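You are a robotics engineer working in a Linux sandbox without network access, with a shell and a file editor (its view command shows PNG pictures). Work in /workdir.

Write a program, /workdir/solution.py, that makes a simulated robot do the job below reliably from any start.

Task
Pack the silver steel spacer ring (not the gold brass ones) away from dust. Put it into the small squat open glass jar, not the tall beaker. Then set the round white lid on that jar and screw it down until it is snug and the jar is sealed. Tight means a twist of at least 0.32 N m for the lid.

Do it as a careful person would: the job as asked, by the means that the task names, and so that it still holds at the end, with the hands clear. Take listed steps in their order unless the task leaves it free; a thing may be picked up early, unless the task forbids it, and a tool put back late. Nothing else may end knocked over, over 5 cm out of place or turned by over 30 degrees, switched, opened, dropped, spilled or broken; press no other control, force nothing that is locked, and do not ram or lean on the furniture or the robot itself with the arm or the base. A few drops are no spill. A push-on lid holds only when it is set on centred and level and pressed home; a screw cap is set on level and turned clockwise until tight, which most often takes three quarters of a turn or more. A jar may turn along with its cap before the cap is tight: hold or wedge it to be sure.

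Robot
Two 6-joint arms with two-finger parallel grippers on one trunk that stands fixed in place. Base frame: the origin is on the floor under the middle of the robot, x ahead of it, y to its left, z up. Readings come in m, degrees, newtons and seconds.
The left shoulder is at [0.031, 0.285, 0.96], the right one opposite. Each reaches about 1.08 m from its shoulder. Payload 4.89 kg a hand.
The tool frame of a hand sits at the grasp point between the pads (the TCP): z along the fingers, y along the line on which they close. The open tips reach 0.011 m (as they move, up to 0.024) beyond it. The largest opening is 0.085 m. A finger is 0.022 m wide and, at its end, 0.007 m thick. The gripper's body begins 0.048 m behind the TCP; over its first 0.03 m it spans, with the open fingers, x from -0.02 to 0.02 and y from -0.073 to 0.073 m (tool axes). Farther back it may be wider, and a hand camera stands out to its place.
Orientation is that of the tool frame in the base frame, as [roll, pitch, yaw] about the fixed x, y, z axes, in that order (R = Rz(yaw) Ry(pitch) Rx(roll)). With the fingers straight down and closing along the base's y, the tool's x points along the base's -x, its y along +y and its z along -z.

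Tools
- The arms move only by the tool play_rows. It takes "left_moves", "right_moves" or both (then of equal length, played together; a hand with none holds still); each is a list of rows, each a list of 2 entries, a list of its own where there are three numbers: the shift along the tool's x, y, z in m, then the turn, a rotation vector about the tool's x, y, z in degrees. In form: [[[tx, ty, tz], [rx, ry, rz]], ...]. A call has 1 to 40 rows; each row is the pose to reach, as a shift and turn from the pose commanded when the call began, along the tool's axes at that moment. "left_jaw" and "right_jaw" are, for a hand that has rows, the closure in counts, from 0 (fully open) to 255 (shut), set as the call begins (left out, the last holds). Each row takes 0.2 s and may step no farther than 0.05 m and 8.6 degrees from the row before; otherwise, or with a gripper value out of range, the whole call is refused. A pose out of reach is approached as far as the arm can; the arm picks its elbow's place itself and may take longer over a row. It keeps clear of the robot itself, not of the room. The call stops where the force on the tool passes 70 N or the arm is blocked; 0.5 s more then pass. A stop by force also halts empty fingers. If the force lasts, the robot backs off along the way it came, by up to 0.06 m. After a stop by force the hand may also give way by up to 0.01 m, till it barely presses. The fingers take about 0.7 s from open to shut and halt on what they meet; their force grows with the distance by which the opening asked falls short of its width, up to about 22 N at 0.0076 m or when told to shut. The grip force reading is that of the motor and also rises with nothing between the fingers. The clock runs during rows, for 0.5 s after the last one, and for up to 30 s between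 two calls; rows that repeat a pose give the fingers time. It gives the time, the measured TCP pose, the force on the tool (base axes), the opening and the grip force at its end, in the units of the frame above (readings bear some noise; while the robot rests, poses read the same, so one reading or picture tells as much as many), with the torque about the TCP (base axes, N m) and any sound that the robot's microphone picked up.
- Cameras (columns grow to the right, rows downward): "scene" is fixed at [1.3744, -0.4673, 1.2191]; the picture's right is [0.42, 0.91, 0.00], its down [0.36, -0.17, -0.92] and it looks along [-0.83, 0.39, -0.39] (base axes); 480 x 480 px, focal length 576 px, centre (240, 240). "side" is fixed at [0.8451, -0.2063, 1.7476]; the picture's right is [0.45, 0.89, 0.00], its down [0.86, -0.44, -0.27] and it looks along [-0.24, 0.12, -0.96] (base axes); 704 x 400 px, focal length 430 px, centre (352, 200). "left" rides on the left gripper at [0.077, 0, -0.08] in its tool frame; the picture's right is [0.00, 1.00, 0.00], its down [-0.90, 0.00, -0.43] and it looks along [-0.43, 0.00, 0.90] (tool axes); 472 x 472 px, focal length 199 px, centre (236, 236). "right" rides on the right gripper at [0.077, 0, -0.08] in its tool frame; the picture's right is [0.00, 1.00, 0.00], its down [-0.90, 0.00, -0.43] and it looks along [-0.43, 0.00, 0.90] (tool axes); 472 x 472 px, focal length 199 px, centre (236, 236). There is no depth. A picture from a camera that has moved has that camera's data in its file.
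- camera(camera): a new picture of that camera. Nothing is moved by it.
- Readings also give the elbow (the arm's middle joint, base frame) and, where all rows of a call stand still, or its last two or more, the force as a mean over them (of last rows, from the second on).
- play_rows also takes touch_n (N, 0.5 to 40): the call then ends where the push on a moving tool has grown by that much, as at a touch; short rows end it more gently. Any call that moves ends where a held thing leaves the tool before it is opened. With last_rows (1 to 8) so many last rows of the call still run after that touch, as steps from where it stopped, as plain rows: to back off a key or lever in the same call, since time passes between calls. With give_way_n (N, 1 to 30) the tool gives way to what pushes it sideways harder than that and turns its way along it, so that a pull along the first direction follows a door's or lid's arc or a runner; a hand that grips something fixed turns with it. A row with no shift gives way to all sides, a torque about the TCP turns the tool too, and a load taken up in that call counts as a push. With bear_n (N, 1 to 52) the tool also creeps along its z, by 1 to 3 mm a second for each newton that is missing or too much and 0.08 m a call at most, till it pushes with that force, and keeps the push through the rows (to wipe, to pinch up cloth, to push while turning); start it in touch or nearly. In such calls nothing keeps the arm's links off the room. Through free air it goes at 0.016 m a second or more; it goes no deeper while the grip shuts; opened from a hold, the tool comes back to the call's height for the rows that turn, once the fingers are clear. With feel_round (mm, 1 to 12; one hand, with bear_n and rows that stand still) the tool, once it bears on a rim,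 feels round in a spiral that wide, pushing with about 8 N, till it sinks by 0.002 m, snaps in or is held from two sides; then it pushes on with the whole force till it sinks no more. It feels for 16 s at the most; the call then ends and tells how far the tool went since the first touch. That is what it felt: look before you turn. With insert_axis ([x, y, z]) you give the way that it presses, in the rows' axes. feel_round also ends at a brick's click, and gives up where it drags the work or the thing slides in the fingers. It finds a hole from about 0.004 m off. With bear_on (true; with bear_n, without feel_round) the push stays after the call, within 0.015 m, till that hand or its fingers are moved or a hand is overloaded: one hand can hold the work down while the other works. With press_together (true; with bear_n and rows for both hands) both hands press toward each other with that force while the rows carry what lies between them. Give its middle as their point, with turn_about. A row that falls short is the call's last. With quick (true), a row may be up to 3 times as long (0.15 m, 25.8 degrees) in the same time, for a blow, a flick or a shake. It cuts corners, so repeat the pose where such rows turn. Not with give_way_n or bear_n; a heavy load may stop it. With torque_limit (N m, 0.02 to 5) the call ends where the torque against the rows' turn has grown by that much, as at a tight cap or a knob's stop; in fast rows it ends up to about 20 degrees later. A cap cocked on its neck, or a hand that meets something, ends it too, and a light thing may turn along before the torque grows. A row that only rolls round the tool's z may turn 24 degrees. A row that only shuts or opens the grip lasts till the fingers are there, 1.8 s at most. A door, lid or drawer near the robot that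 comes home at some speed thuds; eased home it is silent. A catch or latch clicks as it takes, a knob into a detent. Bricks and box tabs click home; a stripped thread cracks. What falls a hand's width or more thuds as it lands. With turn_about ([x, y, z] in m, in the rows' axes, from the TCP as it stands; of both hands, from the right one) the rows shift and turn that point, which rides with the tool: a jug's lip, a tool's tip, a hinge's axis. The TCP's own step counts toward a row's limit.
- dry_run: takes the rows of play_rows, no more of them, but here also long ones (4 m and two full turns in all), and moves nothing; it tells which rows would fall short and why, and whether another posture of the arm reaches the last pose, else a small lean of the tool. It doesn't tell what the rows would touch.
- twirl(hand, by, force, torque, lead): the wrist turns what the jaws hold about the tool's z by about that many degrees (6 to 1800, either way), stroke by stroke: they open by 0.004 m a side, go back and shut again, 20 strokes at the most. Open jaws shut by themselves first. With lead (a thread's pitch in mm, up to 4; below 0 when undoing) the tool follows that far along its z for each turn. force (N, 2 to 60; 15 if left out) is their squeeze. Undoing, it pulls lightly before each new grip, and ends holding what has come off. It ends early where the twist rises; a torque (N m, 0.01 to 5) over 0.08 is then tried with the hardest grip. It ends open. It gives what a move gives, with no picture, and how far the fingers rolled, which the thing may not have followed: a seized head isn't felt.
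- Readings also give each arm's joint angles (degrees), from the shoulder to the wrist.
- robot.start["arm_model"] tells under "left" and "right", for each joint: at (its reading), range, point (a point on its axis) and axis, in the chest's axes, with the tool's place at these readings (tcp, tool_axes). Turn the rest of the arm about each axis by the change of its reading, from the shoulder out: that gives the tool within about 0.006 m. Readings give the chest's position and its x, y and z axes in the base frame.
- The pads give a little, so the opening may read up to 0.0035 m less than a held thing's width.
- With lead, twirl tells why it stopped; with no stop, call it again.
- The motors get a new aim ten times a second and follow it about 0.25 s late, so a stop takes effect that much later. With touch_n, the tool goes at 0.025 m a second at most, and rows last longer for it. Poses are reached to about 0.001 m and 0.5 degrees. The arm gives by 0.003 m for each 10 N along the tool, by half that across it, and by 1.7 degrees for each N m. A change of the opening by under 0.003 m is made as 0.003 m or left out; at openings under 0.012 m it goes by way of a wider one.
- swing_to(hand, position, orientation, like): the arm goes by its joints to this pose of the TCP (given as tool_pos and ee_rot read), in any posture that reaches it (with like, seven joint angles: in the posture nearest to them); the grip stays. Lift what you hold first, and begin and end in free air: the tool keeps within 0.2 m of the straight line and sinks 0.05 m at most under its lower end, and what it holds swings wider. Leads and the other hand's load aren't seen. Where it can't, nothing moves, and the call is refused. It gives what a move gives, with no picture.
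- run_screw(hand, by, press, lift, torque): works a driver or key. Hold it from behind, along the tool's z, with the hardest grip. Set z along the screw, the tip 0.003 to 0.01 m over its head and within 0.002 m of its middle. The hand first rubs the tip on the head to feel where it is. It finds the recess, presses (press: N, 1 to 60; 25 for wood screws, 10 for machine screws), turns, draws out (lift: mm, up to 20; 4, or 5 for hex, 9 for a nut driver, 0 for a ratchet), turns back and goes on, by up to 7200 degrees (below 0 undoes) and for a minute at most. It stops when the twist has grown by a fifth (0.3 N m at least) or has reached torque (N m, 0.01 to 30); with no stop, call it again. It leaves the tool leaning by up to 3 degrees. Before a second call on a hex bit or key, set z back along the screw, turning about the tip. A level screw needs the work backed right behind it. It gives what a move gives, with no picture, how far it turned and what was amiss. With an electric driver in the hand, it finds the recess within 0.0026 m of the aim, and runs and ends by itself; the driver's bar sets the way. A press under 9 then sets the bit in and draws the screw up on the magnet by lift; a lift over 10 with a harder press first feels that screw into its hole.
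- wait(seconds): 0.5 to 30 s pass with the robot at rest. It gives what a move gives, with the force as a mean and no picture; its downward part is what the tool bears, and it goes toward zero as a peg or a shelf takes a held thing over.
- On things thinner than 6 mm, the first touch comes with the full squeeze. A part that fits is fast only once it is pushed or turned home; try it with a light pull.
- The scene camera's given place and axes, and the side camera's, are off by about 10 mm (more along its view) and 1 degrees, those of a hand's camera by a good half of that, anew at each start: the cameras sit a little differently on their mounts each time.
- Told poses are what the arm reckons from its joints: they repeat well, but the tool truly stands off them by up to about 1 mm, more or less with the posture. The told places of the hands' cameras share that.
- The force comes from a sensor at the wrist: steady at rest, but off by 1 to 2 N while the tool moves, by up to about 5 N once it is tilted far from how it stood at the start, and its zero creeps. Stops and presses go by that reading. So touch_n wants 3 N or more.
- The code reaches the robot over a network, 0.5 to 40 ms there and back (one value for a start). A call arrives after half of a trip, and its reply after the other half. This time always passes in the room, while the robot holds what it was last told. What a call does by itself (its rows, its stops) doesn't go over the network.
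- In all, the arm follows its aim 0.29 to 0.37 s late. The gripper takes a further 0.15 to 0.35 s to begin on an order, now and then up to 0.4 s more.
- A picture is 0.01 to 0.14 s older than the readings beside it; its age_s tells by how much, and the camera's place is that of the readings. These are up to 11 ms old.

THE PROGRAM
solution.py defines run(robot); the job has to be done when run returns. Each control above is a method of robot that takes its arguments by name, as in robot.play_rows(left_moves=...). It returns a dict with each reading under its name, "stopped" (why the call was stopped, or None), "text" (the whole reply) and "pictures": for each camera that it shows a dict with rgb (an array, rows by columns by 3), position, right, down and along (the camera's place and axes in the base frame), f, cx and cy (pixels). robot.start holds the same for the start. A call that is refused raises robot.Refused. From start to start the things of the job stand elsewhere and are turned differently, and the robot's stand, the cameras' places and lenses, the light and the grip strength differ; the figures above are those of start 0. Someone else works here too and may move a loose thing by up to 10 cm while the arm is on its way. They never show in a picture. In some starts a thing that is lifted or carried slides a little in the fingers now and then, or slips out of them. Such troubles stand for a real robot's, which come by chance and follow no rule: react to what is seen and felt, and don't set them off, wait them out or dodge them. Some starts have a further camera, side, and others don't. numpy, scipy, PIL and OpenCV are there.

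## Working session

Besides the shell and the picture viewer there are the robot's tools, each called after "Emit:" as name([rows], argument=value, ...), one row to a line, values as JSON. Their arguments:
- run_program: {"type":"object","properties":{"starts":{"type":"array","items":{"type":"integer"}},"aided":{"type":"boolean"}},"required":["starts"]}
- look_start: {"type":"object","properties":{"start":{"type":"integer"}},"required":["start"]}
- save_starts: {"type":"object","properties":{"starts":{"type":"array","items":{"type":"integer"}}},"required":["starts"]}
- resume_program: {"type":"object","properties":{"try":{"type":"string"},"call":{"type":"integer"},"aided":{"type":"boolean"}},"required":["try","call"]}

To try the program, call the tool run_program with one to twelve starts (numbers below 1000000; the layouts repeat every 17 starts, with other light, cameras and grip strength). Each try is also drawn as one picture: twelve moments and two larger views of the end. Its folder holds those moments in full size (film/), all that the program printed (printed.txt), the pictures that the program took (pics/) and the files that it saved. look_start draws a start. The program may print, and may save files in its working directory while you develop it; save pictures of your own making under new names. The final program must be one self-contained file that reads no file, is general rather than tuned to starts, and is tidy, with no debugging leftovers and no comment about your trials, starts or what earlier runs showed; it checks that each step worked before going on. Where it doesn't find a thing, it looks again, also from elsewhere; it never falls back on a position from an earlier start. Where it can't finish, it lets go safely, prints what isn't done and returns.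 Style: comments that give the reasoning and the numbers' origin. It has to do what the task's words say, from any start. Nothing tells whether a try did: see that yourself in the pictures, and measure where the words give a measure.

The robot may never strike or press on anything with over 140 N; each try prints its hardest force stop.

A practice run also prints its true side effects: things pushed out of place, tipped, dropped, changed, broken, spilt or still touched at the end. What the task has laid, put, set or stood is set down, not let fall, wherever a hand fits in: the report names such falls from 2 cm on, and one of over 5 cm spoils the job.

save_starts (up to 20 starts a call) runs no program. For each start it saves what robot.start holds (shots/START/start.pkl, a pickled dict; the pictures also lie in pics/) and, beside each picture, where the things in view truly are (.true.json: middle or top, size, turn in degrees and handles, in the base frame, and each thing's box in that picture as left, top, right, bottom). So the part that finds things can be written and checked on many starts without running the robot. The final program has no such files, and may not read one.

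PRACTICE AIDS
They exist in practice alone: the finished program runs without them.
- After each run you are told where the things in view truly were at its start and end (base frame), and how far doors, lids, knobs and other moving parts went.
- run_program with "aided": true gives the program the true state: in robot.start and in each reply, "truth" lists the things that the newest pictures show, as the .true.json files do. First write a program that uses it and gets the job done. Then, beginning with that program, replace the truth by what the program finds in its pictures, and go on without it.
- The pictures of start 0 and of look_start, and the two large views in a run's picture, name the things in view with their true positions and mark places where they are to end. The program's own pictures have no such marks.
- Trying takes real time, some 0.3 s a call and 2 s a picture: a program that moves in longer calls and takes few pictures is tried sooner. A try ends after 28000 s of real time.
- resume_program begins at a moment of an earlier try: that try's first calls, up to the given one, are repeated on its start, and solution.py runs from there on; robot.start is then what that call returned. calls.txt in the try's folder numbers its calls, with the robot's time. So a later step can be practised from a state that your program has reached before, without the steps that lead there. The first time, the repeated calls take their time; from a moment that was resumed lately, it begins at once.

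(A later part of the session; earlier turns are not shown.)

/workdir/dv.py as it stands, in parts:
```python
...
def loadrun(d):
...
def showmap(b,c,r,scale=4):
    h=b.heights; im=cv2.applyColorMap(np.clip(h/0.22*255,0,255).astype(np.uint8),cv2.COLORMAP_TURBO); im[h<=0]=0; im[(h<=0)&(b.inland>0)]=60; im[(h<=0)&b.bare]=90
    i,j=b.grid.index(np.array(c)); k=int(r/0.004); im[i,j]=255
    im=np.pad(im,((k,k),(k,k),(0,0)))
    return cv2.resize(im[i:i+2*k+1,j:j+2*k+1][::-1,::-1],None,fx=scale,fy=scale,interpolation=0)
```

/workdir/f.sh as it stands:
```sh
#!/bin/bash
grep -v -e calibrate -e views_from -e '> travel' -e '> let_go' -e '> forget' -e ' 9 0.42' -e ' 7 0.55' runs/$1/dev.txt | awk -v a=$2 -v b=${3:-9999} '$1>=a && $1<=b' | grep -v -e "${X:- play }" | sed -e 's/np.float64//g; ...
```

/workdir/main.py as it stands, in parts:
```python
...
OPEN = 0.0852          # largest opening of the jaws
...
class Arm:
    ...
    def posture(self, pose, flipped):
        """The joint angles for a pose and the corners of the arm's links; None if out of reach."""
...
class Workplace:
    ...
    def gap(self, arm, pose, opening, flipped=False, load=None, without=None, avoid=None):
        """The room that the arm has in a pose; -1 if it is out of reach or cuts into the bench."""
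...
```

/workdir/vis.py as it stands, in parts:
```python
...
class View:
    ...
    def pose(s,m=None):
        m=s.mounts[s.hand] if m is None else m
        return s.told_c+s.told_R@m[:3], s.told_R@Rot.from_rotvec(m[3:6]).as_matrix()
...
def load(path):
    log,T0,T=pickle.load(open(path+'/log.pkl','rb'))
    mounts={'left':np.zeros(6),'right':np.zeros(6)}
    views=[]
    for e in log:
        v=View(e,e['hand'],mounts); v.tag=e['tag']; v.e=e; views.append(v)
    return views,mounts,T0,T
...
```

```bash
cd /workdir; cat src/b_vision.py
```

```text
# ------------------------------------------------------------------------------------ pictures

class Grid:
    """A square raster on a level plane; rows run along x and columns along y."""

    def __init__(self, centre, reach, cell):
        half = int(round(reach / cell))
        self.corner = np.asarray(centre[:2]) - half * cell
        self.cell, self.size = cell, 2 * half + 1

    def place(self, index):
        return self.corner + self.cell * np.asarray(index)

    def index(self, place):
        steps = np.rint((np.asarray(place)[..., :2] - self.corner) / self.cell).astype(int)
        return tuple(np.clip(steps, 0, self.size - 1).T)

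    def distance(self, place):
        x, y = (self.corner - place[:2])[:, None] + self.cell * np.arange(self.size)
        return np.hypot(x[:, None], y[None, :])


def band(image, fine, coarse):
    return cv2.GaussianBlur(image, (0, 0), fine) - cv2.GaussianBlur(image, (0, 0), coarse)


def specks(mask, least):
    """The cells of a mask that lie in patches of fewer than `least` cells."""
    patches = cv2.connectedComponents(mask.astype(np.uint8))[1]
    return (np.bincount(patches.ravel()) < least)[patches] & (patches > 0)


def vertex(before, peak, after):
    """Where a parabola through three evenly spaced values has its top."""
    return 0.5 * (before - after) / min(before - 2 * peak + after, -1e-9)


class View:
    """One picture of a hand camera. `mount` is that camera's shift and turn off its told place."""

    def __init__(self, picture, mount, opening, holding):
        self.mount, self.rgb = mount, picture["rgb"]
        self.told_at = np.array(picture["position"])
        self.told_axes = np.column_stack([picture["right"], picture["down"], picture["along"]])
        self.lens = np.array([[picture["f"], 0, picture["cx"] - 0.5],
                              [0, picture["f"], picture["cy"] - 0.5], [0, 0, 1]])
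        # In the logarithm, contrast does not depend on exposure; 12 counts calm the dark grain.
        self.grey = np.log(self.rgb.astype(np.float32).mean(2) + 12)
        self.texture = band(self.grey, 0.7, 2.5)
        # Fingers and what they hold fill the lower half, but for a gap between open fingers.
        self.mask = np.zeros(self.grey.shape, np.uint8)
        self.mask[3:238 if holding else 256, 3:-3] = 1
        if opening == OPEN:
            cv2.fillPoly(self.mask, [np.array([[182, 255], [290, 255], [316, 388], [156, 388]])], 1)
        self.white = np.percentile(self.grey[self.mask > 0], 90)

    def camera(self):
        return (self.told_at + self.told_axes @ self.mount[:3],
                self.told_axes @ Rotation.from_rotvec(self.mount[3:]).as_matrix())

    def project(self, points):
        at, frame = self.camera()
        rays = (points - at) @ frame @ self.lens.T
        return rays[..., :2] / np.maximum(rays[..., 2:], 1e-6)

    def lift(self, pixels, z):
        """The points at the levels z that show at these pixels."""
        at, frame = self.camera()
        rays = np.c_[pixels, np.ones(len(pixels))] @ np.linalg.inv(self.lens).T @ frame.T
        return at + rays * ((z - at[2]) / np.minimum(rays[:, 2], -1e-6))[:, None]

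    def plane(self, z):
        """The homography from (x, y) on the level z to pixels."""
        at, frame = self.camera()
        return self.lens @ frame.T @ np.array([[1, 0, -at[0]], [0, 1, -at[1]], [0, 0, z - at[2]]])

    def flat(self, image, grid, z, method=cv2.INTER_LINEAR):
        """The image as a plan of the level z."""
        raster = np.array([[0, grid.cell, grid.corner[0]], [grid.cell, 0, grid.corner[1]], [0, 0, 1]])
        return cv2.warpPerspective(image, self.plane(z) @ raster, (grid.size, grid.size),
                                   flags=method | cv2.WARP_INVERSE_MAP, borderMode=cv2.BORDER_REPLICATE)

    def covers(self, grid, z):
        """The cells in view; beyond 58 degrees from the vertical they are too smeared to use."""
        at = self.camera()[0]
        steep = grid.distance(at) < (at[2] - z) * np.tan(np.radians(58))
        return steep & (self.flat(self.mask, grid, z, cv2.INTER_NEAREST) > 0)


def sweep(view, others, low, high):
    """Levels from low to high, and for each how well the other views match every pixel there."""
    eye = view.camera()[0][2]
    # Steps of 0.08 in inverse depth shift the picture by under a pixel on a 5 cm baseline.
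    levels = eye - 1 / np.arange(1 / (eye - low), 1 / (eye - high), 0.08)
    own = view.texture[:390]
    size, window = own.shape[::-1], (5, 5)
    power = cv2.blur(own * own, window) + 0.02 ** 2      # contrast under 2 % is grain
    scores = np.zeros((len(levels),) + own.shape, np.float32)
    for score, z in zip(scores, levels):
        count = np.zeros(own.shape, np.uint8)
        for other in others:
            warp = other.plane(z) @ np.linalg.inv(view.plane(z))
            seen = cv2.warpPerspective(other.mask, warp, size, flags=cv2.WARP_INVERSE_MAP)
            theirs = cv2.warpPerspective(other.texture, warp, size,
                                         flags=cv2.WARP_INVERSE_MAP | cv2.INTER_LINEAR)
            score += seen * 2 * cv2.blur(own * theirs, window) / (power + cv2.blur(theirs * theirs, window))
            count += seen
        score *= view.mask[:390] / np.maximum(count, 2).astype(np.float32)
    return levels, scores


def tie_points(first, second, z, reach):
    """Pixel pairs at which two views show the same patch of bench, up to `reach` cells apart."""
    grid = Grid((first.told_at + second.told_at) / 2, 0.55, 0.002)
    a, b = (band(view.flat(view.grey, grid, z), 0.8, 3) for view in (first, second))
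    half = 13                                            # a patch spans two of the bench's holes
    shared = (first.covers(grid, z) & second.covers(grid, z)).astype(np.uint8)
    shared = cv2.erode(shared, np.ones((2 * half + 5,) * 2), borderValue=0)
    wide, ties = half + reach, []
    for i, j in np.argwhere(shared[wide:-wide:22, wide:-wide:22]) * 22 + wide:
        fit = cv2.matchTemplate(b[i - wide:i + wide + 1, j - wide:j + wide + 1],
                                a[i - half:i + half + 1, j - half:j + half + 1], cv2.TM_CCOEFF_NORMED)
        u, v = np.unravel_index(fit.argmax(), fit.shape)
        if fit[u, v] > 0.7 and 0 < u < 2 * reach and 0 < v < 2 * reach:
            shift = np.array([u + vertex(*fit[u - 1:u + 2, v]), v + vertex(*fit[u, v - 1:v + 2])]) - reach
            ties.append([*first.project(np.r_[grid.place((i, j)), z]),
                         *second.project(np.r_[grid.place(shift + (i, j)), z])])
    return first, second, np.array(ties).reshape(-1, 4)


def edge_maps(views, grid, z):
    """Edge direction, edge density, brightness and number of views on the level z.

    The direction is a complex number of twice its angle, so that light-to-dark and dark-to-light
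    add up. Only edges that truly lie on this level fall on the same cells in all views.
    """
    edges, density, light, count = 0, 0, 0, 0
    for view in views:
        plan = cv2.GaussianBlur(view.flat(view.grey, grid, z), (0, 0), max(0.8, 0.0008 / grid.cell))
        seen = view.covers(grid, z)
        slope = (cv2.Sobel(plan, -1, 0, 1) + 1j * cv2.Sobel(plan, -1, 1, 0)) / (8000 * grid.cell)
        edge = seen * slope ** 2 / (abs(slope) ** 2 + 0.015 ** 2)     # 1.5 % a mm is a faint edge
        edges, density = edges + edge, density + abs(edge)
        light, count = light + seen * (plan - view.white), count + seen
    shared = np.maximum(count, 1).astype(np.float32)
    # Glare wipes an edge out in some views, so blank views weigh less than those that show it.
    return edges / (0.6 * density + 0.4 * shared), density / shared, light / shared, count


def likeness(thing, views, grid, z):
    """For each cell, how much the views look like this thing standing there on the level z."""
    maps = [edge_maps(views, grid, z + height) for _, height in thing.edges]
    half = int(0.03 / grid.cell)
    offset = np.add.outer(np.arange(-half, half + 1), 1j * np.arange(-half, half + 1))
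    distance = abs(offset) * grid.cell

    def mean(image, weights):
        return cv2.filter2D(np.float32(image), -1, weights / abs(weights).sum())

    rings = []
    for (radius, _), (edges, *_) in zip(thing.edges, maps):
        ring = np.maximum(0, 1 - abs(distance - radius) / grid.cell)
        rings.append(sum(cv2.filter2D(part(edges).copy(), -1, part(ring * np.exp(2j * np.angle(offset))) / ring.sum())
                         for part in (np.real, np.imag)))
    _, busy, light, count = maps[0]
    if thing in (JAR, UPTURNED):
        score = np.mean(rings, 0)
    elif thing is SPACER:       # both the bore and the outline must be there
        score = np.sqrt(np.maximum(rings[0], 0) * np.maximum(rings[1] + rings[2], 0) / 2)
    elif thing is ON_EDGE:      # its round side mirrors the room: a lone dark block on the bench
        around = (distance > 0.02) & (distance < 0.03)
        dark = np.clip((mean(light, around) - light - 0.1) / 0.3, 0, 1)
        score = mean(dark, np.maximum(0, 0.016 - distance)) - mean(dark, around)
    else:                       # the lid's disc is blank
        disc = distance < 0.017
        score = (2 * rings[0] + rings[1]) / 3 - mean(busy, disc)
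        if len(views) > 1:      # out of the hand's shadow, it is at least 70 % as light as the bench
            score += np.minimum(0, mean(light, disc) + 0.35)
    return score * (count >= min(3, len(views)))


def is_golden(views, place, z):
    """Whether a ring's top is redder than blue by a quarter, also against the bench round it."""
    grid = Grid(place, 0.03, 0.001)
    radius, tints = grid.distance(place), [0.0]
    top, bench = (radius > 0.0045) & (radius < 0.0105), radius > 0.02
    for view in views:
        if view.covers(grid, z + SPACER.height)[top].all():
            plan = view.flat(view.rgb, grid, z + SPACER.height) + 8.0
            warmth = np.log(plan[..., 0] / plan[..., 2])
            tints.append(warmth[top].mean() - max(0, np.median(warmth[bench])))
    return np.percentile(tints, 75) > 0.25


def is_hollow(views, place, z):
    """Whether a lid's far side is darker than its near side, as where the inner wall shows.

    The wall is a third darker than the disc; on the closed side the two are alike to 1 %.
    """
    grid = Grid(place, 0.025, 0.001)
    offsets = grid.place(np.moveaxis(np.indices((grid.size,) * 2), 0, -1)) - place
    rim, shades = abs(grid.distance(place) - 0.017) < 0.002, []
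    for view in views:
        if view.covers(grid, z + LID.height)[rim].all():
            far = offsets @ direction(heading(place - view.camera()[0][:2]))[:2]
            plan = view.flat(view.grey, grid, z + LID.height)
            shades.append(plan[rim & (far < -0.012)].mean() - plan[rim & (far > 0.012)].mean())
    return len(shades) > 0 and np.mean(shades) > 0.12


def sightings(thing, views, z, centre, reach, cell, plausible=None):
    """Up to four (score, place) for a thing within reach of a centre, the best first."""
    grid = Grid(centre, reach + 0.03, cell)
    score = likeness(thing, views, grid, z)
    left, found = np.where(grid.distance(centre) <= reach, score, 0), []
    while len(found) < 4 and left.max() > 0.4 * thing.sure:
        i, j = np.unravel_index(left.argmax(), left.shape)
        fine = np.clip([vertex(*score[i - 1:i + 2, j]), vertex(*score[i, j - 1:j + 2])], -0.5, 0.5)
        place = grid.place(fine + (i, j))
        left[grid.distance(place) < 0.03] = 0
        if plausible and not plausible(thing, place):
            continue
        if thing in forms_of(SPACER):
            genuine = not is_golden(views, place, z)
        else:                   # a single steep view does not show the inner wall
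            genuine = thing is JAR or len(views) == 1 or is_hollow(views, place, z) == (thing is UPTURNED)
        if genuine:
            found.append((float(score[i, j]), place))
    return found


# --------------------------------------------------------------------------------------- bench

class Bench:
    """What is known of the workplace: its level, its extent and what stands on it."""

    TALL = 0.21        # the close scans measure no higher; what reaches this may go on upward

    def __init__(self):
        self.mounts = {"left": np.zeros(6), "right": np.zeros(6)}
        self.z = None
        self.prior = None                          # expected level and its uncertainty
        self.felt = False
        self.ties, self.views = [], []
        self.points = None                         # the surface points of the newest scan
        self.grid = Grid((0.3, 0.0), 1.5, 0.004)
        self.bare = np.zeros((self.grid.size,) * 2, bool)
        self.was_bare = self.bare.copy()           # free cells when something was about to be lifted
        self.heights = np.zeros(self.bare.shape, np.float32)
        self.inland = np.zeros_like(self.heights)
        self.places = {}                           # where the things of the job stand
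        self.bumps = []                            # points where a hand met what the map lacks
        self.tried = np.empty((0, 2))              # places at which the spacer on its edge was tried for
        self.tree = None

    def guess_level(self, view, others):
        """Take the level on which most pixels of some parallel views agree as the bench top."""
        eye = view.camera()[0][2]
        levels, scores = sweep(view, others, eye - 0.75, eye - 0.2)
        best = scores.argmax(0)[scores.max(0) > 0.7]
        votes = np.bincount(best, minlength=len(levels))
        if votes.max() > 1500:                     # about a hand's area of bench
            self.z = levels[best[abs(best - votes.argmax()) <= 1]].mean()
            self.prior = self.z, 0.02

    def felt_at(self, z):
        """A fingertip has touched the bench: that settles its level better than pictures do."""
        self.prior, self.felt = (z, 0.0002), True
        self.adjust(self.ties, (0.003, 0.001, 0.0007))

    def calibrate(self, views):
        """Fit the camera mounts and the level so that the bench looks the same from all views.

        The holes repeat every 25 mm, so neighbouring views, which differ least, go first.
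        """
        near = [tie_points(a, b, self.z, 6) for a, b in zip(views, views[1:])]
        if sum(len(pixels) for _, _, pixels in near) < 30:
            return False
        self.adjust(self.ties + near, (0.008, 0.004, 0.002, 0.001, 0.001))
        pairs = list(zip(views, views[1:])) + list(zip(views, views[3:]))
        for view in views[::3] if self.views else ():
            pairs.append((view, min(self.views, key=lambda old: np.linalg.norm(old.told_at - view.told_at))))
        self.ties += [tie_points(a, b, self.z, 4) for a, b in pairs]
        self.adjust(self.ties, (0.003, 0.002, 0.001, 0.0007, 0.0007))
        self.views += views
        return True

    def adjust(self, ties, tolerances):
        """Gauss-Newton steps; ties that miss by more than the step's tolerance count less."""
        def misses(values):
            self.mounts["left"][:], self.mounts["right"][:], self.z = values[:6], values[6:12], values[12]
            return np.concatenate([(a.lift(pixels[:, :2], self.z) - b.lift(pixels[:, 2:], self.z))[:, :2]
                                   for a, b, pixels in ties])

        values = np.r_[self.mounts["left"], self.mounts["right"], self.z]
        expected = np.r_[np.zeros(12), self.prior[0]]
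        spread = np.r_[np.tile([0.005] * 3 + [0.009] * 3, 2), self.prior[1]]    # 5 mm, half a degree
        for tolerance in tolerances:
            miss = misses(values)
            weight = 500 / (1 + (miss ** 2).sum(1, keepdims=True) / tolerance ** 2)
            slopes = [((misses(values + step) - miss) * weight).ravel() / 1e-5 for step in 1e-5 * np.eye(13)]
            values = values + np.linalg.lstsq(
                np.r_[np.transpose(slopes), np.diag(1 / spread)],
                np.r_[-(miss * weight).ravel(), (expected - values) / spread], rcond=None)[0]
        misses(values)
        self.tree = None

    def surface(self, views):
        """Points on the things in a run of views, kept where more views confirm than refute them."""
        depths = []
        for k, view in enumerate(views):
            others = views[max(0, k - 2):k] + views[k + 1:k + 3]
            levels, scores = sweep(view, others, self.z, view.camera()[0][2] - 0.09)
            best = scores.max(0)
            raised = best - scores[0] > 0.15
            # The contrast of the bench's edge spills over the dark floor beside it by 7 pixels.
            light = (view.grey > cv2.dilate(view.grey, np.ones((15, 15))) - 0.5)[:390]
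            depth = np.where(raised, levels[scores.argmax(0)], self.z)
            depths.append((np.where(best > 0.5, depth, np.nan), raised | light))
        kept = []
        for view, (depth, usable) in zip(views, depths):
            pixels = np.argwhere(np.isfinite(depth) & usable)
            points = view.lift(pixels[:, ::-1], depth[tuple(pixels.T)])
            points = points[np.linalg.norm(points - view.told_at, axis=1) < 0.75]
            agree, refute = np.zeros((2, len(points)))
            for other, (theirs, _) in zip(views, depths):
                if other is not view:
                    u, v = np.clip(np.rint(other.project(points)), 0, np.array(theirs.shape[::-1]) - 1).astype(int).T
                    agree += abs(theirs[v, u] - points[:, 2]) < 0.009      # one step of the sweep
                    refute += theirs[v, u] < points[:, 2] - 0.009
            kept.append(points[(agree >= 2) & (agree > refute)])
        return np.concatenate(kept)

    def chart(self, views, centre, robot):
        """Enter a scan in the map. `robot` holds the arms' spheres, which are no obstacles."""
        points = self.surface(views)
        apart, nearest = cKDTree(robot[:, :3]).query(points)
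        own_stand = (points[:, 0] < 0.17) & (abs(points[:, 1]) < 0.6)
        self.points = points = points[(apart > robot[nearest, 3] + 0.04) & ~own_stand]
        raised = points[:, 2] > self.z + 0.004
        bare, heights = np.zeros_like(self.bare), np.zeros_like(self.heights)
        bare[self.grid.index(points[~raised])] = True
        np.maximum.at(heights, self.grid.index(points[raised]), points[raised, 2] - self.z)
        # One hole taken for another leaves a speck: low at the scan's rim, or high in the air.
        solid = cv2.morphologyEx((heights > 0).astype(np.uint8), cv2.MORPH_OPEN, np.ones((3, 3)))
        heights[(heights < 0.02) & (solid == 0)] = 0
        for level, least in ((0.14, 16), (0.0, 6)):
            speck = specks(heights > level, least)
            heights[speck] = cv2.medianBlur(np.where(speck, 0, heights), 5)[speck]
        bare &= ~specks(cv2.dilate(bare.astype(np.uint8), np.ones((3, 3))), 200)
        # Low things may have been moved since; under tall ones, bench may show beneath an overhang.
        self.heights[bare & (self.heights < 0.07) | (self.grid.distance(centre) < 0.1)] = 0
        self.heights = np.maximum(self.heights, heights)
        self.bare |= bare
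        self.outline()
        for thing, place in list(self.places.items()):
            self.put(thing, place)
        self.tree = None

    def plausible(self, thing, place):
        """Whether the map agrees that a thing stands at a place."""
        cells = self.grid.distance(place) < thing.radius
        # The post holders are rings like the spacer, but more than twice as tall.
        if np.median(self.heights[cells]) > thing.height + 0.011:
            return False
        # The jar's wall is as dark as the spacer's side, and so is bench hidden behind a mount.
        if thing is ON_EDGE and (np.linalg.norm(place - self.places.get(JAR, place)) < 0.036
                                 or np.percentile(self.heights[cells], 80) < 0.018):
            return False
        # A dark block that twice could not be grasped is something else.
        if thing is ON_EDGE and (np.linalg.norm(self.tried - place, axis=1) < 0.015).sum() > 1:
            return False
        # What has tumbled lies where nothing lay before.
        return thing not in (ON_EDGE, UPTURNED) or self.was_bare[cells].mean() > 0.6

    def filling(self, jar):
        """By how many points of the newest scan the jar's contents outnumber its bare floor.

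        Floor or spacer, flat or on its edge, each give several hundred points.
        """
        heights = self.points[np.linalg.norm(self.points[:, :2] - jar, axis=1) < 0.014, 2] - self.z
        return ((heights > 0.01) & (heights < 0.035)).sum() - (heights < JAR_FLOOR).sum()

    def put(self, thing, place):
        """Note where a thing stands; from then on its true shape counts, not the rough map."""
        covered = self.grid.distance(place) < thing.radius + 0.007
        self.heights[covered & (self.heights < thing.height + 0.02)] = 0
        self.bare |= covered & (self.grid.distance(place) < thing.radius)
        self.places[thing] = place
        self.tree = None

    def note_touch(self, spheres):
        """The hand, filled by these spheres, has met what the map lacks: a thin part that stands
        out from the nearest mapped thing, or else something low under either fingertip."""
        gaps, bottoms = self.gaps(spheres), spheres[:, 2] - spheres[:, 3]
        met = (gaps < min(gaps.min() + 0.002, 0.015))
        if not met.any() or bottoms.min() < self.z + 0.025:
            met |= bottoms < bottoms.min() + 0.006
        self.bumps += [[(x, y, level) for level in np.arange(z, self.z - 0.006, -0.006)] for x, y, z, _ in spheres[met]]
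        self.tree = None

    def clear_bumps(self):
        self.bumps, self.tree = [], None

    def outline(self):
        """Work out each cell's distance from the bench's edge, below zero outside it.

        The bench is the largest patch of the map once gaps of up to 4 cm are bridged. Blur and
        rounding make it two cells too wide.
        """
        top = cv2.morphologyEx((self.bare | (self.heights > 0)).astype(np.uint8), cv2.MORPH_CLOSE,
                               cv2.getStructuringElement(cv2.MORPH_ELLIPSE, (11, 11)))
        patches = cv2.connectedComponents(top)[1]
        top = patches == 1 + np.bincount(patches.ravel(), minlength=2)[1:].argmax()
        self.heights[~top] = 0
        inside, outside = (cv2.distanceTransform(part.astype(np.uint8), cv2.DIST_L2, 5) for part in (top, ~top))
        self.inland = (inside - outside - 2) * self.grid.cell

    def obstacles(self):
        """Points on all that is mapped, taken as solid down to the bench, and on the robot's stand."""
        heights = np.where(self.heights > self.TALL, 0.8, self.heights)
        around = cv2.erode(heights, np.ones((3, 3)))
        cells = np.argwhere(heights > 0)
        points = [np.c_[self.grid.place(cells), self.z + heights[heights > 0]]]
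        for height in np.r_[0.003:self.TALL:0.006, self.TALL:0.8:0.03]:
            wall = np.argwhere((heights > height) & (around < height))
            points.append(np.c_[self.grid.place(wall), np.full(len(wall), self.z + height)])
        # The front edge of the crossbar that carries the arms, and the mast between them.
        points.append([(0.15, y, 0.8) for y in np.arange(-0.55, 0.55, 0.01)])
        points.append([(0.06, 0.0, z) for z in np.arange(0.8, 1.6, 0.01)])
        return np.concatenate(points + self.bumps)

    def gaps(self, spheres, without=None):
        """The gaps, up to 8 cm, between spheres (x, y, z, radius) and anything but the bench top."""
        if self.tree is None:
            self.tree = cKDTree(self.obstacles())
        # The map is a cell too fat, and mounts are slimmer at the foot than they look from above.
        slim = np.where(spheres[:, 2] < self.z + 0.03, 0.003, 0)
        gaps = [self.tree.query(spheres[:, :3], distance_upper_bound=0.15)[0] + slim]
        for thing, place in self.places.items():
            if thing is not without:
                aside = np.linalg.norm(spheres[:, :2] - place, axis=1) - thing.radius
                gaps.append(np.hypot(np.maximum(aside, 0), np.maximum(spheres[:, 2] - self.z - thing.height, 0)))
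        return np.minimum(0.08, np.min(gaps, 0) - spheres[:, 3])
```

```bash
cd /workdir; cat src/z_dev.py; cat t19.py t25.py ed.py; ls runs/033_start73 | head -30; ./f.sh 033_start73 150 200 | head -50
```

```text
# ---- development hooks
import pickle as _pk, time as _tm, traceback as _tb
np.set_printoptions(precision=4,suppress=True,linewidth=200)
_L=open('dev.txt','w'); _S={'t':0,'T':{},'views':[],'tag':'','t0':_tm.time()}
def _p(*a): print('%6.1f'%_S['t'],*a,file=_L,flush=True)
_N={'steel spacer':'steel spacer','lid':'lid','jar':'crystal jar','jar with its lid':'lid','upturned lid':'lid','spacer on its edge':'steel spacer'}
def _truth(r):
    for t in r.get('truth') or []:
        if t['name'] in('steel spacer','crystal jar') or (t['name']=='lid' and t['size'][0]>0.04):
            _S['T'][t['name']]=t
def _ts(): return ' '.join('%s %s y%d t%d'%(k[-3:],np.array(t['centre']),t['yaw'],t['tilt']) for k,t in _S['T'].items())
class _Rob:
    def __init__(s,r): s.r=r; s.start=r.start; s.Refused=r.Refused; _truth(r.start)
    def __getattr__(s,n):
        def f(**k):
            r=getattr(s.r,n)(**k); _truth(r); _S['n']=_S.get('n',0)+1
            if 'time' in r: _S['t']=r['time']
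            if n=='camera':
                _S['views'].append(dict(r['pictures'][k['camera']],hand=k['camera'],tag=_S['tag'],T={a:dict(b) for a,b in _S['T'].items()},t=_S['t']))
            else:
                h=k.get('hand') or ('left' if 'left_moves' in k else 'right')
                ex=[l[:200] for l in r['text'].split('\n') if l and not l.startswith(('left','right','chest','time'))]
                if n=='wait': _p('    wait',r['left_ft_force'],r['right_ft_force'])
                elif _S['tag']!='views_from' or ex: _p('   ',n[:4],h[0],len(k.get(h+'_moves',[])),{a:b for a,b in k.items() if a in('touch_n','torque_limit',h+'_jaw')},np.array(r[h+'_tool_pos']),r[h+'_ee_rot'],'F',r[h+'_ft_force'],'Tz',r[h+'_ft_torque'][2],'w',r[h+'_width'],r[h+'_grip_force'],ex or '')
            return r
        return f
def _hook(cls,name,show=None):
    old=getattr(cls,name)
    def new(s,*a,**k):
        tag=_S['tag']; _S['tag']=name; t=_tm.process_time()
        if not show: _p('>',name,*[getattr(x,'name',np.round(x,4) if isinstance(x,np.ndarray) else x) for x in a if not isinstance(x,list)])
        try: r=old(s,*a,**k)
        except Exception as e:
            _p('!',name,repr(e))
            if not isinstance(e,(Hitch,Stuck)): _p(_tb.format_exc()); print('BUG',repr(e))
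            raise
        finally: _S['tag']=tag
        if show: _p('=',name,show(s,a,r),'cpu %.1f'%(_tm.process_time()-t))
        return r
    setattr(cls,name,new)
for _n in('scan','views_from','travel','fold','grasp','turn_over','lid_lies_seated','release','set_down','relay','pack','cover','seal','let_go','carry','forget'): _hook(Job,_n)
_hook(Job,'sight',lambda s,a,r:(a[2].name,r,_ts()))
_hook(Job,'plan_carry',lambda s,a,r:r and (r[0].name,r[1],round(s.gap(r[0],r[1],2*a[0].radius+s.PLAY,without=a[0]),4)))
_hook(Job,'bring_jar_between_hands',lambda s,a,r:(r[0].name,r[1:]))
_hook(Job,'look_into_jar',lambda s,a,r:r)
_hook(Job,'screw',lambda s,a,r:r)
_hook(Job,'seat',lambda s,a,r:r)
_hook(Arm,'feel_down',lambda s,a,r:r)
_hook(Arm,'weigh',lambda s,a,r:r)
_hook(Bench,'note_touch',lambda s,a,r:[np.round(b[0],3) for b in s.bumps])
_hook(Bench,'calibrate',lambda s,a,r:(r,round(s.z,4),np.round(np.r_[s.mounts['left'],s.mounts['right']]*1000,1)))
_hook(Bench,'felt_at',lambda s,a,r:(a,round(s.z,4)))
_hook(Bench,'guess_level',lambda s,a,r:s.z)
_fo=Job.follow
def _follow(s,arm,path):
    if arm.load:
        h=[p[2]-arm.pose[2]+arm.foot()[2]-s.bench.z for p in path]
        _p('  CARRY',arm.load.thing.name,' '.join('%d'%(100*x) for x in h))
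    return _fo(s,arm,path)
Job.follow=_follow
_sg=sightings
def sightings(thing,views,z,centre,reach,cell,*more):
    r=_sg(thing,views,z,centre,reach,cell,*more); T=_S['T'].get(_N[thing.name])
    _p('  see',thing.name,len(views),reach,[('%.2f'%a,'%.3f %.3f'%tuple(p) if T is None or np.linalg.norm(p-T['centre'][:2])>0.012 else 'ERR %.1f %.1f'%tuple((p-T['centre'][:2])*1000)) for a,p in r])
    return r
_sn=Job.snap
def _snap(s,arm):
    v=_sn(s,arm); _S['views'][-1].update(opening=arm.opening,load=arm.load and (arm.load[0].name,arm.load[1]),pose=arm.pose.copy(),z=s.bench.z)
    if arm.load:
        T=_S['T'].get(_N[arm.load[0].name])
        if T: _p('  INHAND',arm.load[0].name,np.round(1000*(axes(arm.pose).T@(np.array(T['centre'])-arm.foot()-UP*arm.load[0].height/2)),1),'tilt',T['tilt'])
    return v
Job.snap=_snap
_ji=Job.__init__
def _init(s,r): _ji(s,r); _S['job']=s
Job.__init__=_init
class _Pk(_pk.Pickler):
    def persistent_id(s,o):
        if isinstance(o,Thing): return ('T',o.name)
        if isinstance(o,_Rob): return ('R',)
        if isinstance(o,type) and o.__name__ in('Job','Arm','Bench','View','Grid','Load'): return ('C',o.__name__)
class _Up(_pk.Unpickler):
    def persistent_load(s,k): return _S['rob'] if k[0]=='R' else globals()[k[1]] if k[0]=='C' else [t for t in(SPACER,LID,JAR,CAPPED,ON_EDGE,UPTURNED) if t.name==k[1]][0]
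def _gs(v): return {**{k:x for k,x in v.__dict__.items() if k not in('grey','texture')},'rgb':cv2.imencode('.png',v.rgb)[1],'mask':cv2.imencode('.png',v.mask)[1]}
def _ss(v,d):
    v.__dict__.update(d); v.rgb=cv2.imdecode(v.rgb,1); v.mask=cv2.imdecode(v.mask,0); v.grey=np.log(v.rgb.astype(np.float32).mean(2)+12); v.texture=band(v.grey,0.7,2.5)
View.__getstate__=_gs; View.__setstate__=_ss
_in=Job.insist
def _insist(s,step):
    _S['k']=_S.get('k',0)+1
    if _S['k']>1 and not _S.get('res'):
        s.bench.tree=None; _Pk(open('state%d_call%d.pkl'%(_S['k'],_S['n']),'wb')).dump(s)
    return _in(s,step)
Job.insist=_insist
_run=run
def _resume(path,steps):
    def f(rob):
        _S['rob']=rob; _S['res']=1; job=_S['job']=_Up(open(path,'rb')).load()
        try:
            for n in steps: job.insist(getattr(job,n))
        except (Hitch,Stuck,rob.Refused) as t: print('Stopped',t)
        job.withdraw()
    return f
def run(robot):
    try: _run(_Rob(robot))
    except Exception: _tb.print_exc(); _p(_tb.format_exc())
    b=_S['job'].bench; _p('END',_ts(),'real',_tm.time()-_S['t0'],'cpu',_tm.process_time())
    for v in _S['views']: v['rgb']=cv2.imencode('.png',v['rgb'])[1]
    _pk.dump((_S['views'],b.mounts,b.z,b.heights.astype(np.float16),b.bare),open('log.pkl','wb'))
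from t15 import *
import pickle as _pk
class Up(_pk.Unpickler):
    def persistent_load(s,k): return None if k[0]=='R' else globals()[k[1]] if k[0]=='C' else [t for t in(SPACER,LID,JAR,CAPPED,ON_EDGE,UPTURNED) if t.name==k[1]][0]
def _ss(v,d):
    v.__dict__.update(d); v.rgb=cv2.imdecode(v.rgb,1); v.mask=cv2.imdecode(v.mask,0); v.grey=np.log(v.rgb.astype(np.float32).mean(2)+12); v.texture=band(v.grey,0.7,2.5)
View.__setstate__=_ss
def state(d,k=2): return Up(open(glob.glob(d+'/state%d_*'%k)[0],'rb')).load()
if __name__=='__main__':
  for d in sorted(glob.glob('runs/019_start*')):
    j,R=scans(d); b=j.bench; z=b.z; o=state(d).bench
    e=lambda g: 45<g[-1].e['T']['steel spacer']['tilt']<135
    k0=[e(g) for g in R].index(True)
    old=o.views[:20+9*k0]; print(d,k0,len(o.views))
    seen=[]
    for g in R[k0:k0+10]:
        T=g[-1].e['T']; c=np.mean([v.e['pose'][:3]+axes(v.e['pose'])[:,2]*0.235 for v in g],0)[:2]; tp=np.array(T['steel spacer']['centre'][:2])
        G=Grid(c,0.45,0.0015); s=likeness(ON_EDGE,g,G,z); s[G.distance(c)>0.42]=0
        for _ in range(40):
            k=np.unravel_index(s.argmax(),s.shape); v=s[k]; p=G.place(k)
            if v<0.25: break
            s[G.distance(p)<0.03]=0
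            g2=Grid(p,0.04,0.002); so=likeness(ON_EDGE,old,g2,z)[g2.distance(p)<0.006].max(); cnt=edge_maps(old,g2,z)[3][20,20]
            D=b.grid.distance(p); true=np.linalg.norm(p-tp)<0.012
            wb=o.bare[D<0.016].mean(); wh=(o.heights[D<0.02]>0).mean(); inl=o.inland[o.grid.index(p)]
            if true or (wh<0.3 and inl>0): seen.append((true,v,p,np.linalg.norm(p-c),so,cnt,wb,wh,inl,np.percentile(b.heights[D<0.009],75),(b.heights[(D>0.024)&(D<0.034)]>0).mean()))
    seen.sort(key=lambda r:(not r[0],r[4]/r[1]))
    for r in [r for r in seen if r[0]][:5]+[r for r in seen if not r[0]][:9]: print('  T%d s%.2f %s d%.2f | old %.2f n%d bare %.2f occ %.2f inl %.2f | h %.3f ring %.2f'%r)
from dv import *
j,V=loadrun(sys.argv[1]); b=j.bench; c=np.array(eval(sys.argv[2])); t=float(sys.argv[3])
m=showmap(b,c,0.2,4); W=[v for v in V if v.e['tag']=='sight']; v=min(W,key=lambda v:abs(v.e['t']-t))
S=[u for u in V if u.e['tag']=='views_from' and u.e['t']<t][-9:]; G=Grid(c,0.2,0.001)
pl=sum(u.flat(u.rgb,G,b.z+0.004)*u.covers(G,b.z)[...,None].astype(float) for u in S)/np.maximum(1,sum(u.covers(G,b.z) for u in S))[...,None]
cv2.imwrite('v/a.png',np.hstack([m[:400,:400],pl[::-1,::-1,::-1][:400,:400].astype(np.uint8),cv2.resize(v.rgb[...,::-1],(400,400))]))
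A,B,C,D,Z='src/a_head.py','src/b_vision.py','src/c_arm.py','src/d_job.py','src/z_dev.py'
def sub(f,a,b):
    s=open(f).read(); assert s.count(a)==1,(s.count(a),f,a); open(f,'w').write(s.replace(a,b))
def rep(f,start,end,new):
    "replace from the start marker up to (not including) the end marker"
    s=open(f).read(); assert s.count(start)==1,(s.count(start),start); i=s.index(start); j=len(s) if end is None else s.index(end,i+1)
    open(f,'w').write(s[:i]+new+s[j:])
calls.txt
dev.txt
film
film.png
log.pkl
pics
printed.txt
solution.py
 157.6 see jar 9 0.01 [0.77 ERR 1.3 -0.6]
 157.6 = look_into_jar -630
 157.6 > scan [0.5199 0.0877]
 170.4 ! travel Hitchno clear way for the left arm
 170.4 ! scan Hitchno clear way for the left arm
 170.4 ! pack Hitchno clear way for the left arm
 170.4 > pack
 170.4 > scan [0.2473 0.1494]
 171.3 ! travel Hitchno clear way for the left arm
 171.3 ! scan Hitchno clear way for the left arm
 171.3 ! look_into_jar Hitchno clear way for the left arm
 171.3 ! pack Hitchno clear way for the left arm
 171.3 > pack
 171.3 > scan [0.4 0.02]
 172.3 ! travel Hitchno clear way for the left arm
 172.3 ! scan Hitchno clear way for the left arm
 172.3 ! look_into_jar Hitchno clear way for the left arm
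 172.3 ! pack Hitchno clear way for the left arm
 172.3 > pack
 172.3 > scan [0.38 0.3 ]
 173.3 ! travel Hitchno clear way for the left arm
 173.3 ! scan Hitchno clear way for the left arm
 173.3 ! look_into_jar Hitchno clear way for the left arm
 173.3 ! pack Hitchno clear way for the left arm
 173.3 > pack
 173.3 > scan [0.56 0.16]
 174.2 ! travel Hitchno clear way for the left arm
 174.2 ! scan Hitchno clear way for the left arm
 174.2 ! look_into_jar Hitchno clear way for the left arm
 174.2 ! pack Hitchno clear way for the left arm
 174.2 > pack
 174.2 > scan [0.58 0.36]
 175.2 ! travel Hitchno clear way for the left arm
 175.2 ! scan Hitchno clear way for the left arm
 175.2 ! look_into_jar Hitchno clear way for the left arm
 175.2 ! pack Hitchno clear way for the left arm
 175.2 > pack
 175.2 > scan [ 0.6 -0.04]
 176.1 ! travel Hitchno clear way for the left arm
 176.1 ! scan Hitchno clear way for the left arm
 176.1 ! look_into_jar Hitchno clear way for the left arm
 176.1 ! pack Hitchno clear way for the left arm
 176.1 > pack
 176.1 > scan [0.46 0.54]
 177.1 ! travel Hitchno clear way for the left arm
 177.1 ! scan Hitchno clear way for the left arm
 177.1 ! look_into_jar Hitchno clear way for the left arm
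 177.1 ! pack Hitchno clear way for the left arm
 177.1 > pack
 177.1 > scan [ 0.56 -0.24]
```

```bash
cd /workdir; X=zzz W=200 ./f.sh 033_start73 0 171 | head -70; cat dv.py
```

```text
 1.6 play l 1 {left_jaw: 0} [0.4816 0.4331 1.1131] [180.0 0.1 -179.9] F [0.1 0.2 0.0] Tz -0.01 w 0.0853 0.0 
 6.3 = guess_level 0.755766066320842
 44.4 play l 19 {} [0.4824 0.433 1.153 ] [-179.9 0.2 -179.8] F [0.1 0.3 -0.3] Tz 0.01 w 0.0853 0.1 
 45.3 play r 1 {right_jaw: 0} [ 0.5531 -0.0904 1.0753] [179.9 0.1 179.9] F [-0.1 -0.1 -0.2] Tz 0.01 w 0.0853 0.0 
 88.0 play r 19 {} [ 0.553 -0.0902 1.1153] [-179.9 -0.1 -179.6] F [-0.1 0.1 -0.1] Tz -0.01 w 0.0853 0.0 
 88.0 > pack
 88.0 > scan [0.4078 0.1483]
 89.0 play l 1 {left_jaw: 0} [0.4824 0.4331 1.153 ] [-179.8 0.2 -179.8] F [0.2 0.0 -0.5] Tz 0.0 w 0.0853 0.0 
 91.2 play r 7 {} [ 0.5356 -0.1672 1.1223] [-179.9 0.0 179.9] F [0.0 0.3 -0.5] Tz -0.01 w 0.0853 0.0 
 96.7 play r 24 {touch_n: 6} [ 0.5146 -0.2649 1.1422] [-179.9 -0.1 -179.6] F [-0.2 0.5 0.4] Tz -0.02 w 0.0853 0.0 
 99.6 play r 11 {} [ 0.4794 -0.4197 1.0922] [179.9 0.1 -180.0] F [0.0 -0.3 -0.5] Tz -0.02 w 0.0853 0.0 
 104.1 play l 19 {} [0.4071 0.1482 0.9926] [179.8 -0.1 -78.0] F [0.0 0.7 -0.8] Tz 0.01 w 0.0853 0.1 
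 122.4 see jar 9 0.01 [0.23 0.405 0.137]
 122.4 > scan [0.2482 0.1489]
 136.2 play l 1 {left_jaw: 0} [0.4073 0.1477 0.9922] [-179.7 0.0 2.2] F [0.1 0.2 -0.4] Tz 0.01 w 0.0853 0.1 
 139.3 play l 12 {} [0.249 0.1501 0.9912] [-179.8 0.1 -15.6] F [0.1 0.3 -0.5] Tz 0.01 w 0.0853 0.0 
 157.6 see jar 9 0.01 [0.77 ERR 1.3 -0.6]
 157.6 = look_into_jar -630
 157.6 > scan [0.5199 0.0877]
 170.4 play l 1 {left_jaw: 0} [0.2478 0.1485 0.992 ] [-179.8 0.2 -95.1] F [0.0 -0.4 -0.5] Tz 0.02 w 0.0853 0.1 
 170.4 ! travel Hitchno clear way for the left arm
 170.4 ! scan Hitchno clear way for the left arm
 170.4 ! pack Hitchno clear way for the left arm
 170.4 > pack
 170.4 > scan [0.2473 0.1494]
import pickle,time,sys,glob
from mont import mont
exec(''.join(open(f).read() for f in('src/a_head.py','src/b_vision.py','src/c_arm.py','src/d_job.py')))
np.set_printoptions(precision=4,suppress=True,linewidth=220)
def loadrun(d):
    V,mounts,z,H,bare=pickle.load(open(d+'/log.pkl','rb'))
    class R: start=pickle.load(open('/workdir/shots/0/start.pkl','rb'))
    j=Job(R); b=j.bench; b.z=z; b.heights=H.astype(np.float32); b.bare=bare; b.outline()
    for h in mounts: b.mounts[h][:]=mounts[h]
    views=[]
    for e in V:
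        e['rgb']=cv2.imdecode(e['rgb'],1); v=View(e,b.mounts[e['hand']],e['opening'],bool(e['load'])); v.e=e; views.append(v)
    return j,views
def showmap(b,c,r,scale=4):
    h=b.heights; im=cv2.applyColorMap(np.clip(h/0.22*255,0,255).astype(np.uint8),cv2.COLORMAP_TURBO); im[h<=0]=0; im[(h<=0)&(b.inland>0)]=60; im[(h<=0)&b.bare]=90
    i,j=b.grid.index(np.array(c)); k=int(r/0.004); im[i,j]=255
    im=np.pad(im,((k,k),(k,k),(0,0)))
    return cv2.resize(im[i:i+2*k+1,j:j+2*k+1][::-1,::-1],None,fx=scale,fy=scale,interpolation=0)
```

View /workdir/runs/033_start73/film.png

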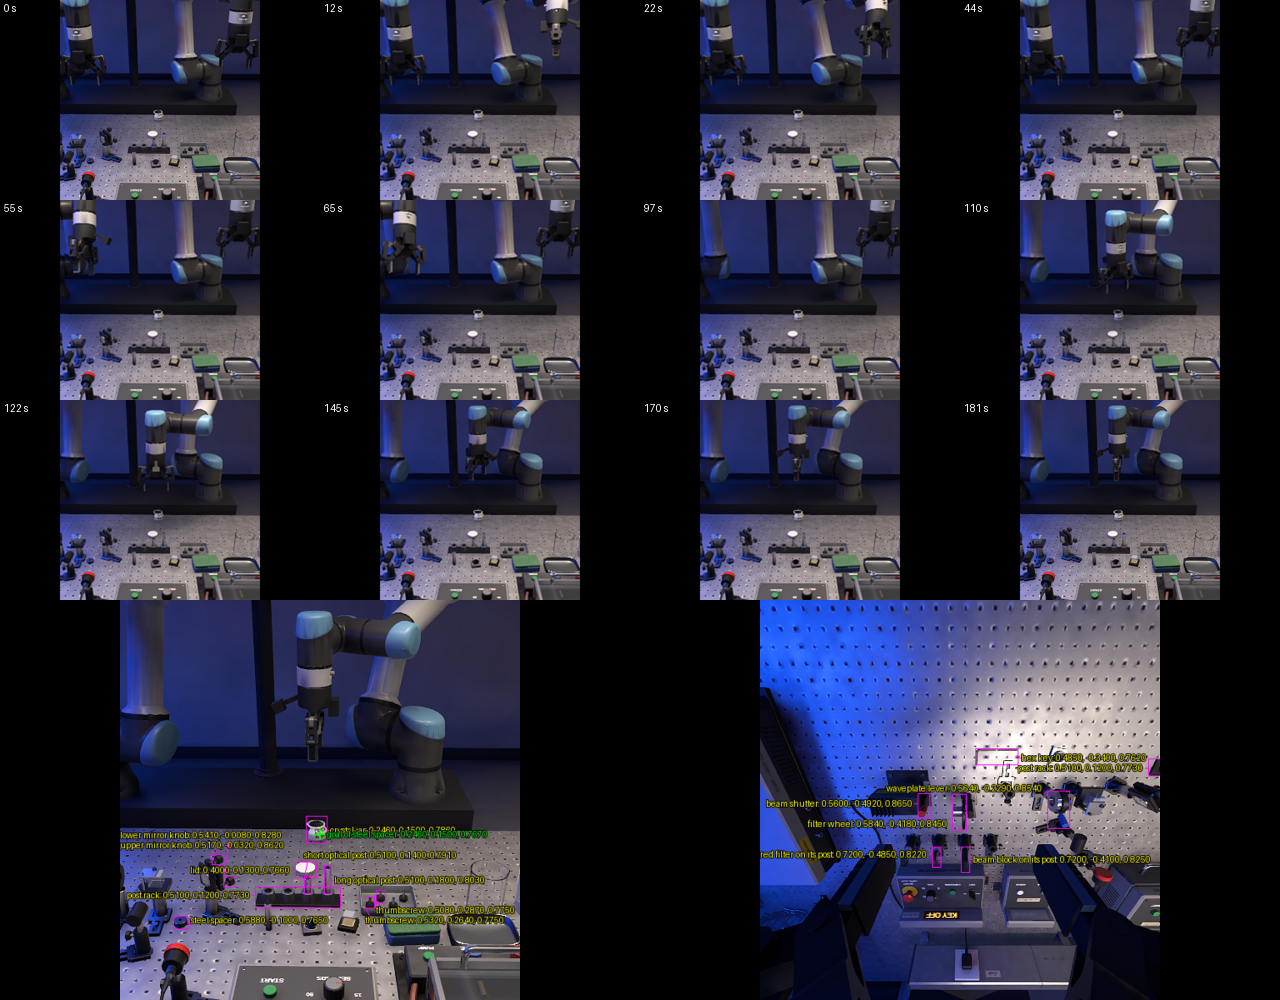

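```bash
cd /workdir; cat > t34.py <<'E'
from dv import *
j,V=loadrun('runs/033_start73'); b=j.bench
cv2.imwrite('v/a.png',showmap(b,(0.5,0.0),0.6,3))
a=j.arms[0]; a.pose=np.array([0.2478,0.1485,0.992,-95.1+180,0,0.]); print([np.round(v.e['pose'],3) for v in V[-9:]])
a.pose=V[-1].e['pose']
print(a.posture(a.pose,False))
j.arms[1].pose=np.array([0.4794,-0.4197,1.0922,0,0,0])
for z in np.arange(0.99,1.2,0.03):
    p=a.pose.copy(); p[2]=z; print(z,j.gap(a,p,OPEN), a.posture(p,False) and a.posture(p,False)[0])
E
python3 t34.py
```

```text
[array([   0.248,    0.149,    0.992, -195.101,    0.2  ,    0.5  ]), array([   0.248,    0.149,    0.992, -160.2  ,   -0.   ,   -0.   ]), array([   0.249,    0.149,    0.992, -125.2  ,   -0.   ,   -0.1  ]), array([  0.248,   0.149,   0.992, -90.3  ,  -0.2  ,   0.2  ]), array([  0.248,   0.148,   0.992, -55.3  ,   0.3  ,  -0.1  ]), array([  0.248,   0.149,   0.992, -20.   ,   0.   ,   0.1  ]), array([ 0.249,  0.149,  0.992, 14.6  , -0.1  ,  0.2  ]), array([ 0.249,  0.149,  0.992, 49.6  ,  0.   ,  0.2  ]), array([ 0.248,  0.148,  0.992, 84.9  , -0.2  , -0.2  ])]
(array([ 31.5786, -24.062 , 130.9886, 107.0164,  90.2682, 116.478 ]), (array([-0.0123,  0.3023,  0.9599]), array([-0.1599,  0.3931,  1.348 ]), array([-0.0876,  0.5106,  1.348 ]), array([0.2319, 0.3143, 1.2338]), array([0.1617, 0.2001, 1.2338]), array([0.2469, 0.1477, 1.234 ])))
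0.99 -0.04601364479150173 [ 31.5786 -23.9567 131.2378 107.3709  90.2682 116.478 ]
1.02 -0.04601364479150173 [ 31.5786 -25.2838 127.4101 102.2161  90.2682 116.478 ]
1.05 -0.04601364479150173 [ 31.5786 -26.12   123.3974  97.3673  90.2682 116.478 ]
1.08 -0.04601364479150186 [ 31.5786 -26.5306 119.2072  92.7664  90.2682 116.478 ]
1.11 -0.04601364479150173 [ 31.5786 -26.5682 114.8404  88.3621  90.2682 116.478 ]
1.1400000000000001 -0.04601364479150186 [ 31.5786 -26.2738 110.2926  84.1086  90.2682 116.478 ]
1.1700000000000002 -0.04601364479150186 [ 31.5786 -25.6783 105.5532  79.9648  90.2682 116.478 ]
```

View /workdir/v/a.png

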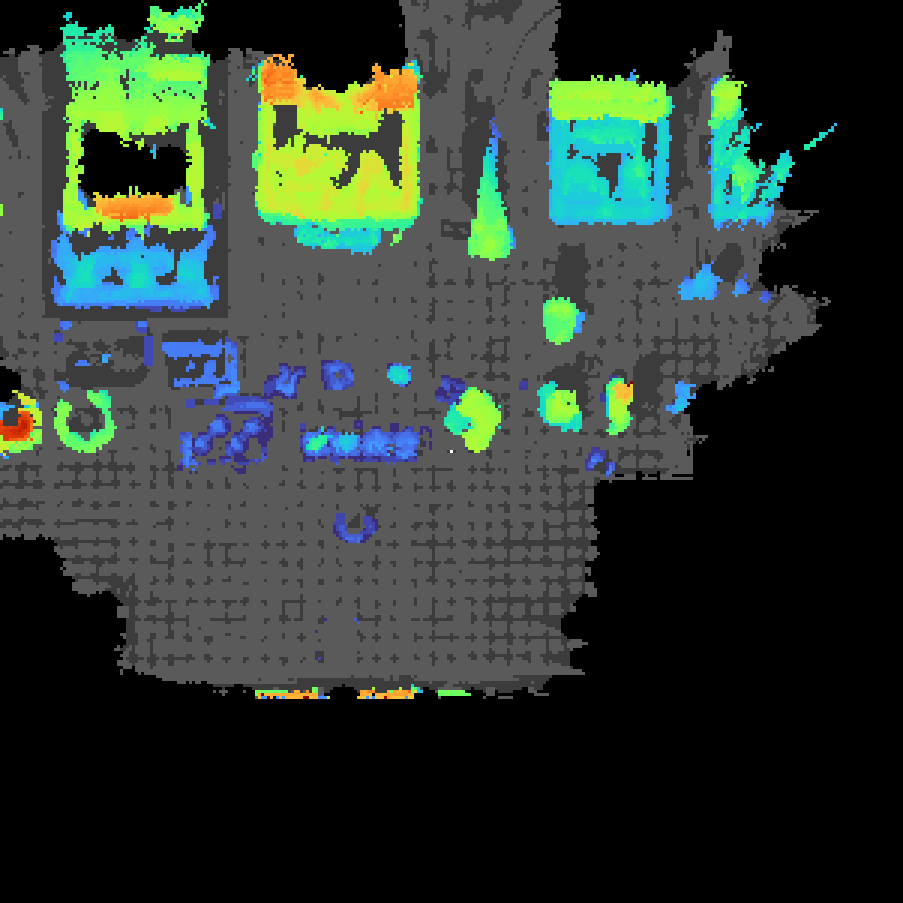

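```bash
cd /workdir; cat > t35.py <<'E'
import pickle,glob,numpy as np,cv2
for d in sorted(glob.glob('runs/03[0-3]_start*')+glob.glob('runs/029_start*'),key=lambda d:int(d.split('start')[1])%17):
    try: V,m,z,H,bare=pickle.load(open(d+'/log.pkl','rb'))
    except Exception as e: continue
    H=H.astype(np.float32); n,lab,st,c=cv2.connectedComponentsWithStats((H>0.19).astype(np.uint8))
    print(d[5:],int(d.split('start')[1])%17,' '.join('(%.2f,%.2f n%d h%.3f)'%(c[i][1]*0.004-1.2,c[i][0]*0.004-1.5,st[i][4],H[lab==i].max()) for i in range(1,n))[:260])
E
python3 t35.py
```

```text
033_start68 0 (1.02,0.37 n15 h0.199)
032_start51 0 (1.01,0.37 n39 h0.215) (1.04,0.38 n2 h0.191)
032_start52 1 (1.07,0.43 n22 h0.198) (1.09,0.43 n1 h0.192)
033_start69 1 (1.04,0.43 n1 h0.210) (1.07,0.43 n36 h0.207)
029_start35 1 (1.08,0.44 n35 h0.202) (1.10,0.43 n8 h0.195)
031_start36 2 
030_start36 2 
029_start36 2 
033_start71 3 
032_start54 3 
029_start37 3 
032_start55 4 
030_start56 5 (1.17,0.46 n2 h0.192)
030_start39 5 (0.51,0.56 n1 h0.290) (0.53,0.57 n8 h0.193) (0.52,0.59 n2 h0.191)
033_start73 5 (0.17,0.09 n1 h0.212) (0.17,0.19 n2 h0.223) (0.17,0.24 n1 h0.227) (0.18,0.25 n1 h0.222) (0.53,0.58 n36 h0.201) (0.54,0.60 n2 h0.191) (0.59,-0.24 n2 h0.288)
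029_start56 5 (1.17,0.47 n1 h0.190)
029_start39 5 (0.53,0.57 n7 h0.192) (0.52,0.58 n1 h0.191)
033_start74 6 (1.07,0.37 n4 h0.194)
032_start57 6 (1.08,0.38 n64 h0.205)
032_start58 7 (1.07,0.38 n15 h0.198) (1.08,0.37 n1 h0.193)
029_start41 7 (1.06,0.38 n3 h0.190) (1.08,0.38 n22 h0.198)
033_start76 8 
030_start42 8 
032_start59 8 
029_start42 8 
032_start60 9 (1.04,0.48 n5 h0.195)
030_start43 9 (1.07,0.48 n45 h0.200)
029_start43 9 (1.07,0.48 n46 h0.200) (1.06,0.50 n1 h0.192)
033_start61 10 (1.02,0.47 n3 h0.193)
029_start44 10 
032_start62 11 (1.07,0.48 n27 h0.198)
033_start79 11 (1.08,0.48 n25 h0.201) (1.09,0.48 n1 h0.191)
033_start80 12 (1.02,0.48 n13 h0.198)
032_start63 12 (1.02,0.47 n35 h0.214)
033_start64 13 (1.07,0.43 n44 h0.210) (1.06,0.44 n1 h0.203)
033_start81 13 (1.07,0.43 n28 h0.195) (1.06,0.44 n1 h0.197)
029_start47 13 (1.07,0.43 n44 h0.200)
032_start65 14 
032_start66 15 
033_start67 16 (1.02,0.48 n38 h0.201) (1.04,0.49 n1 h0.190)
```

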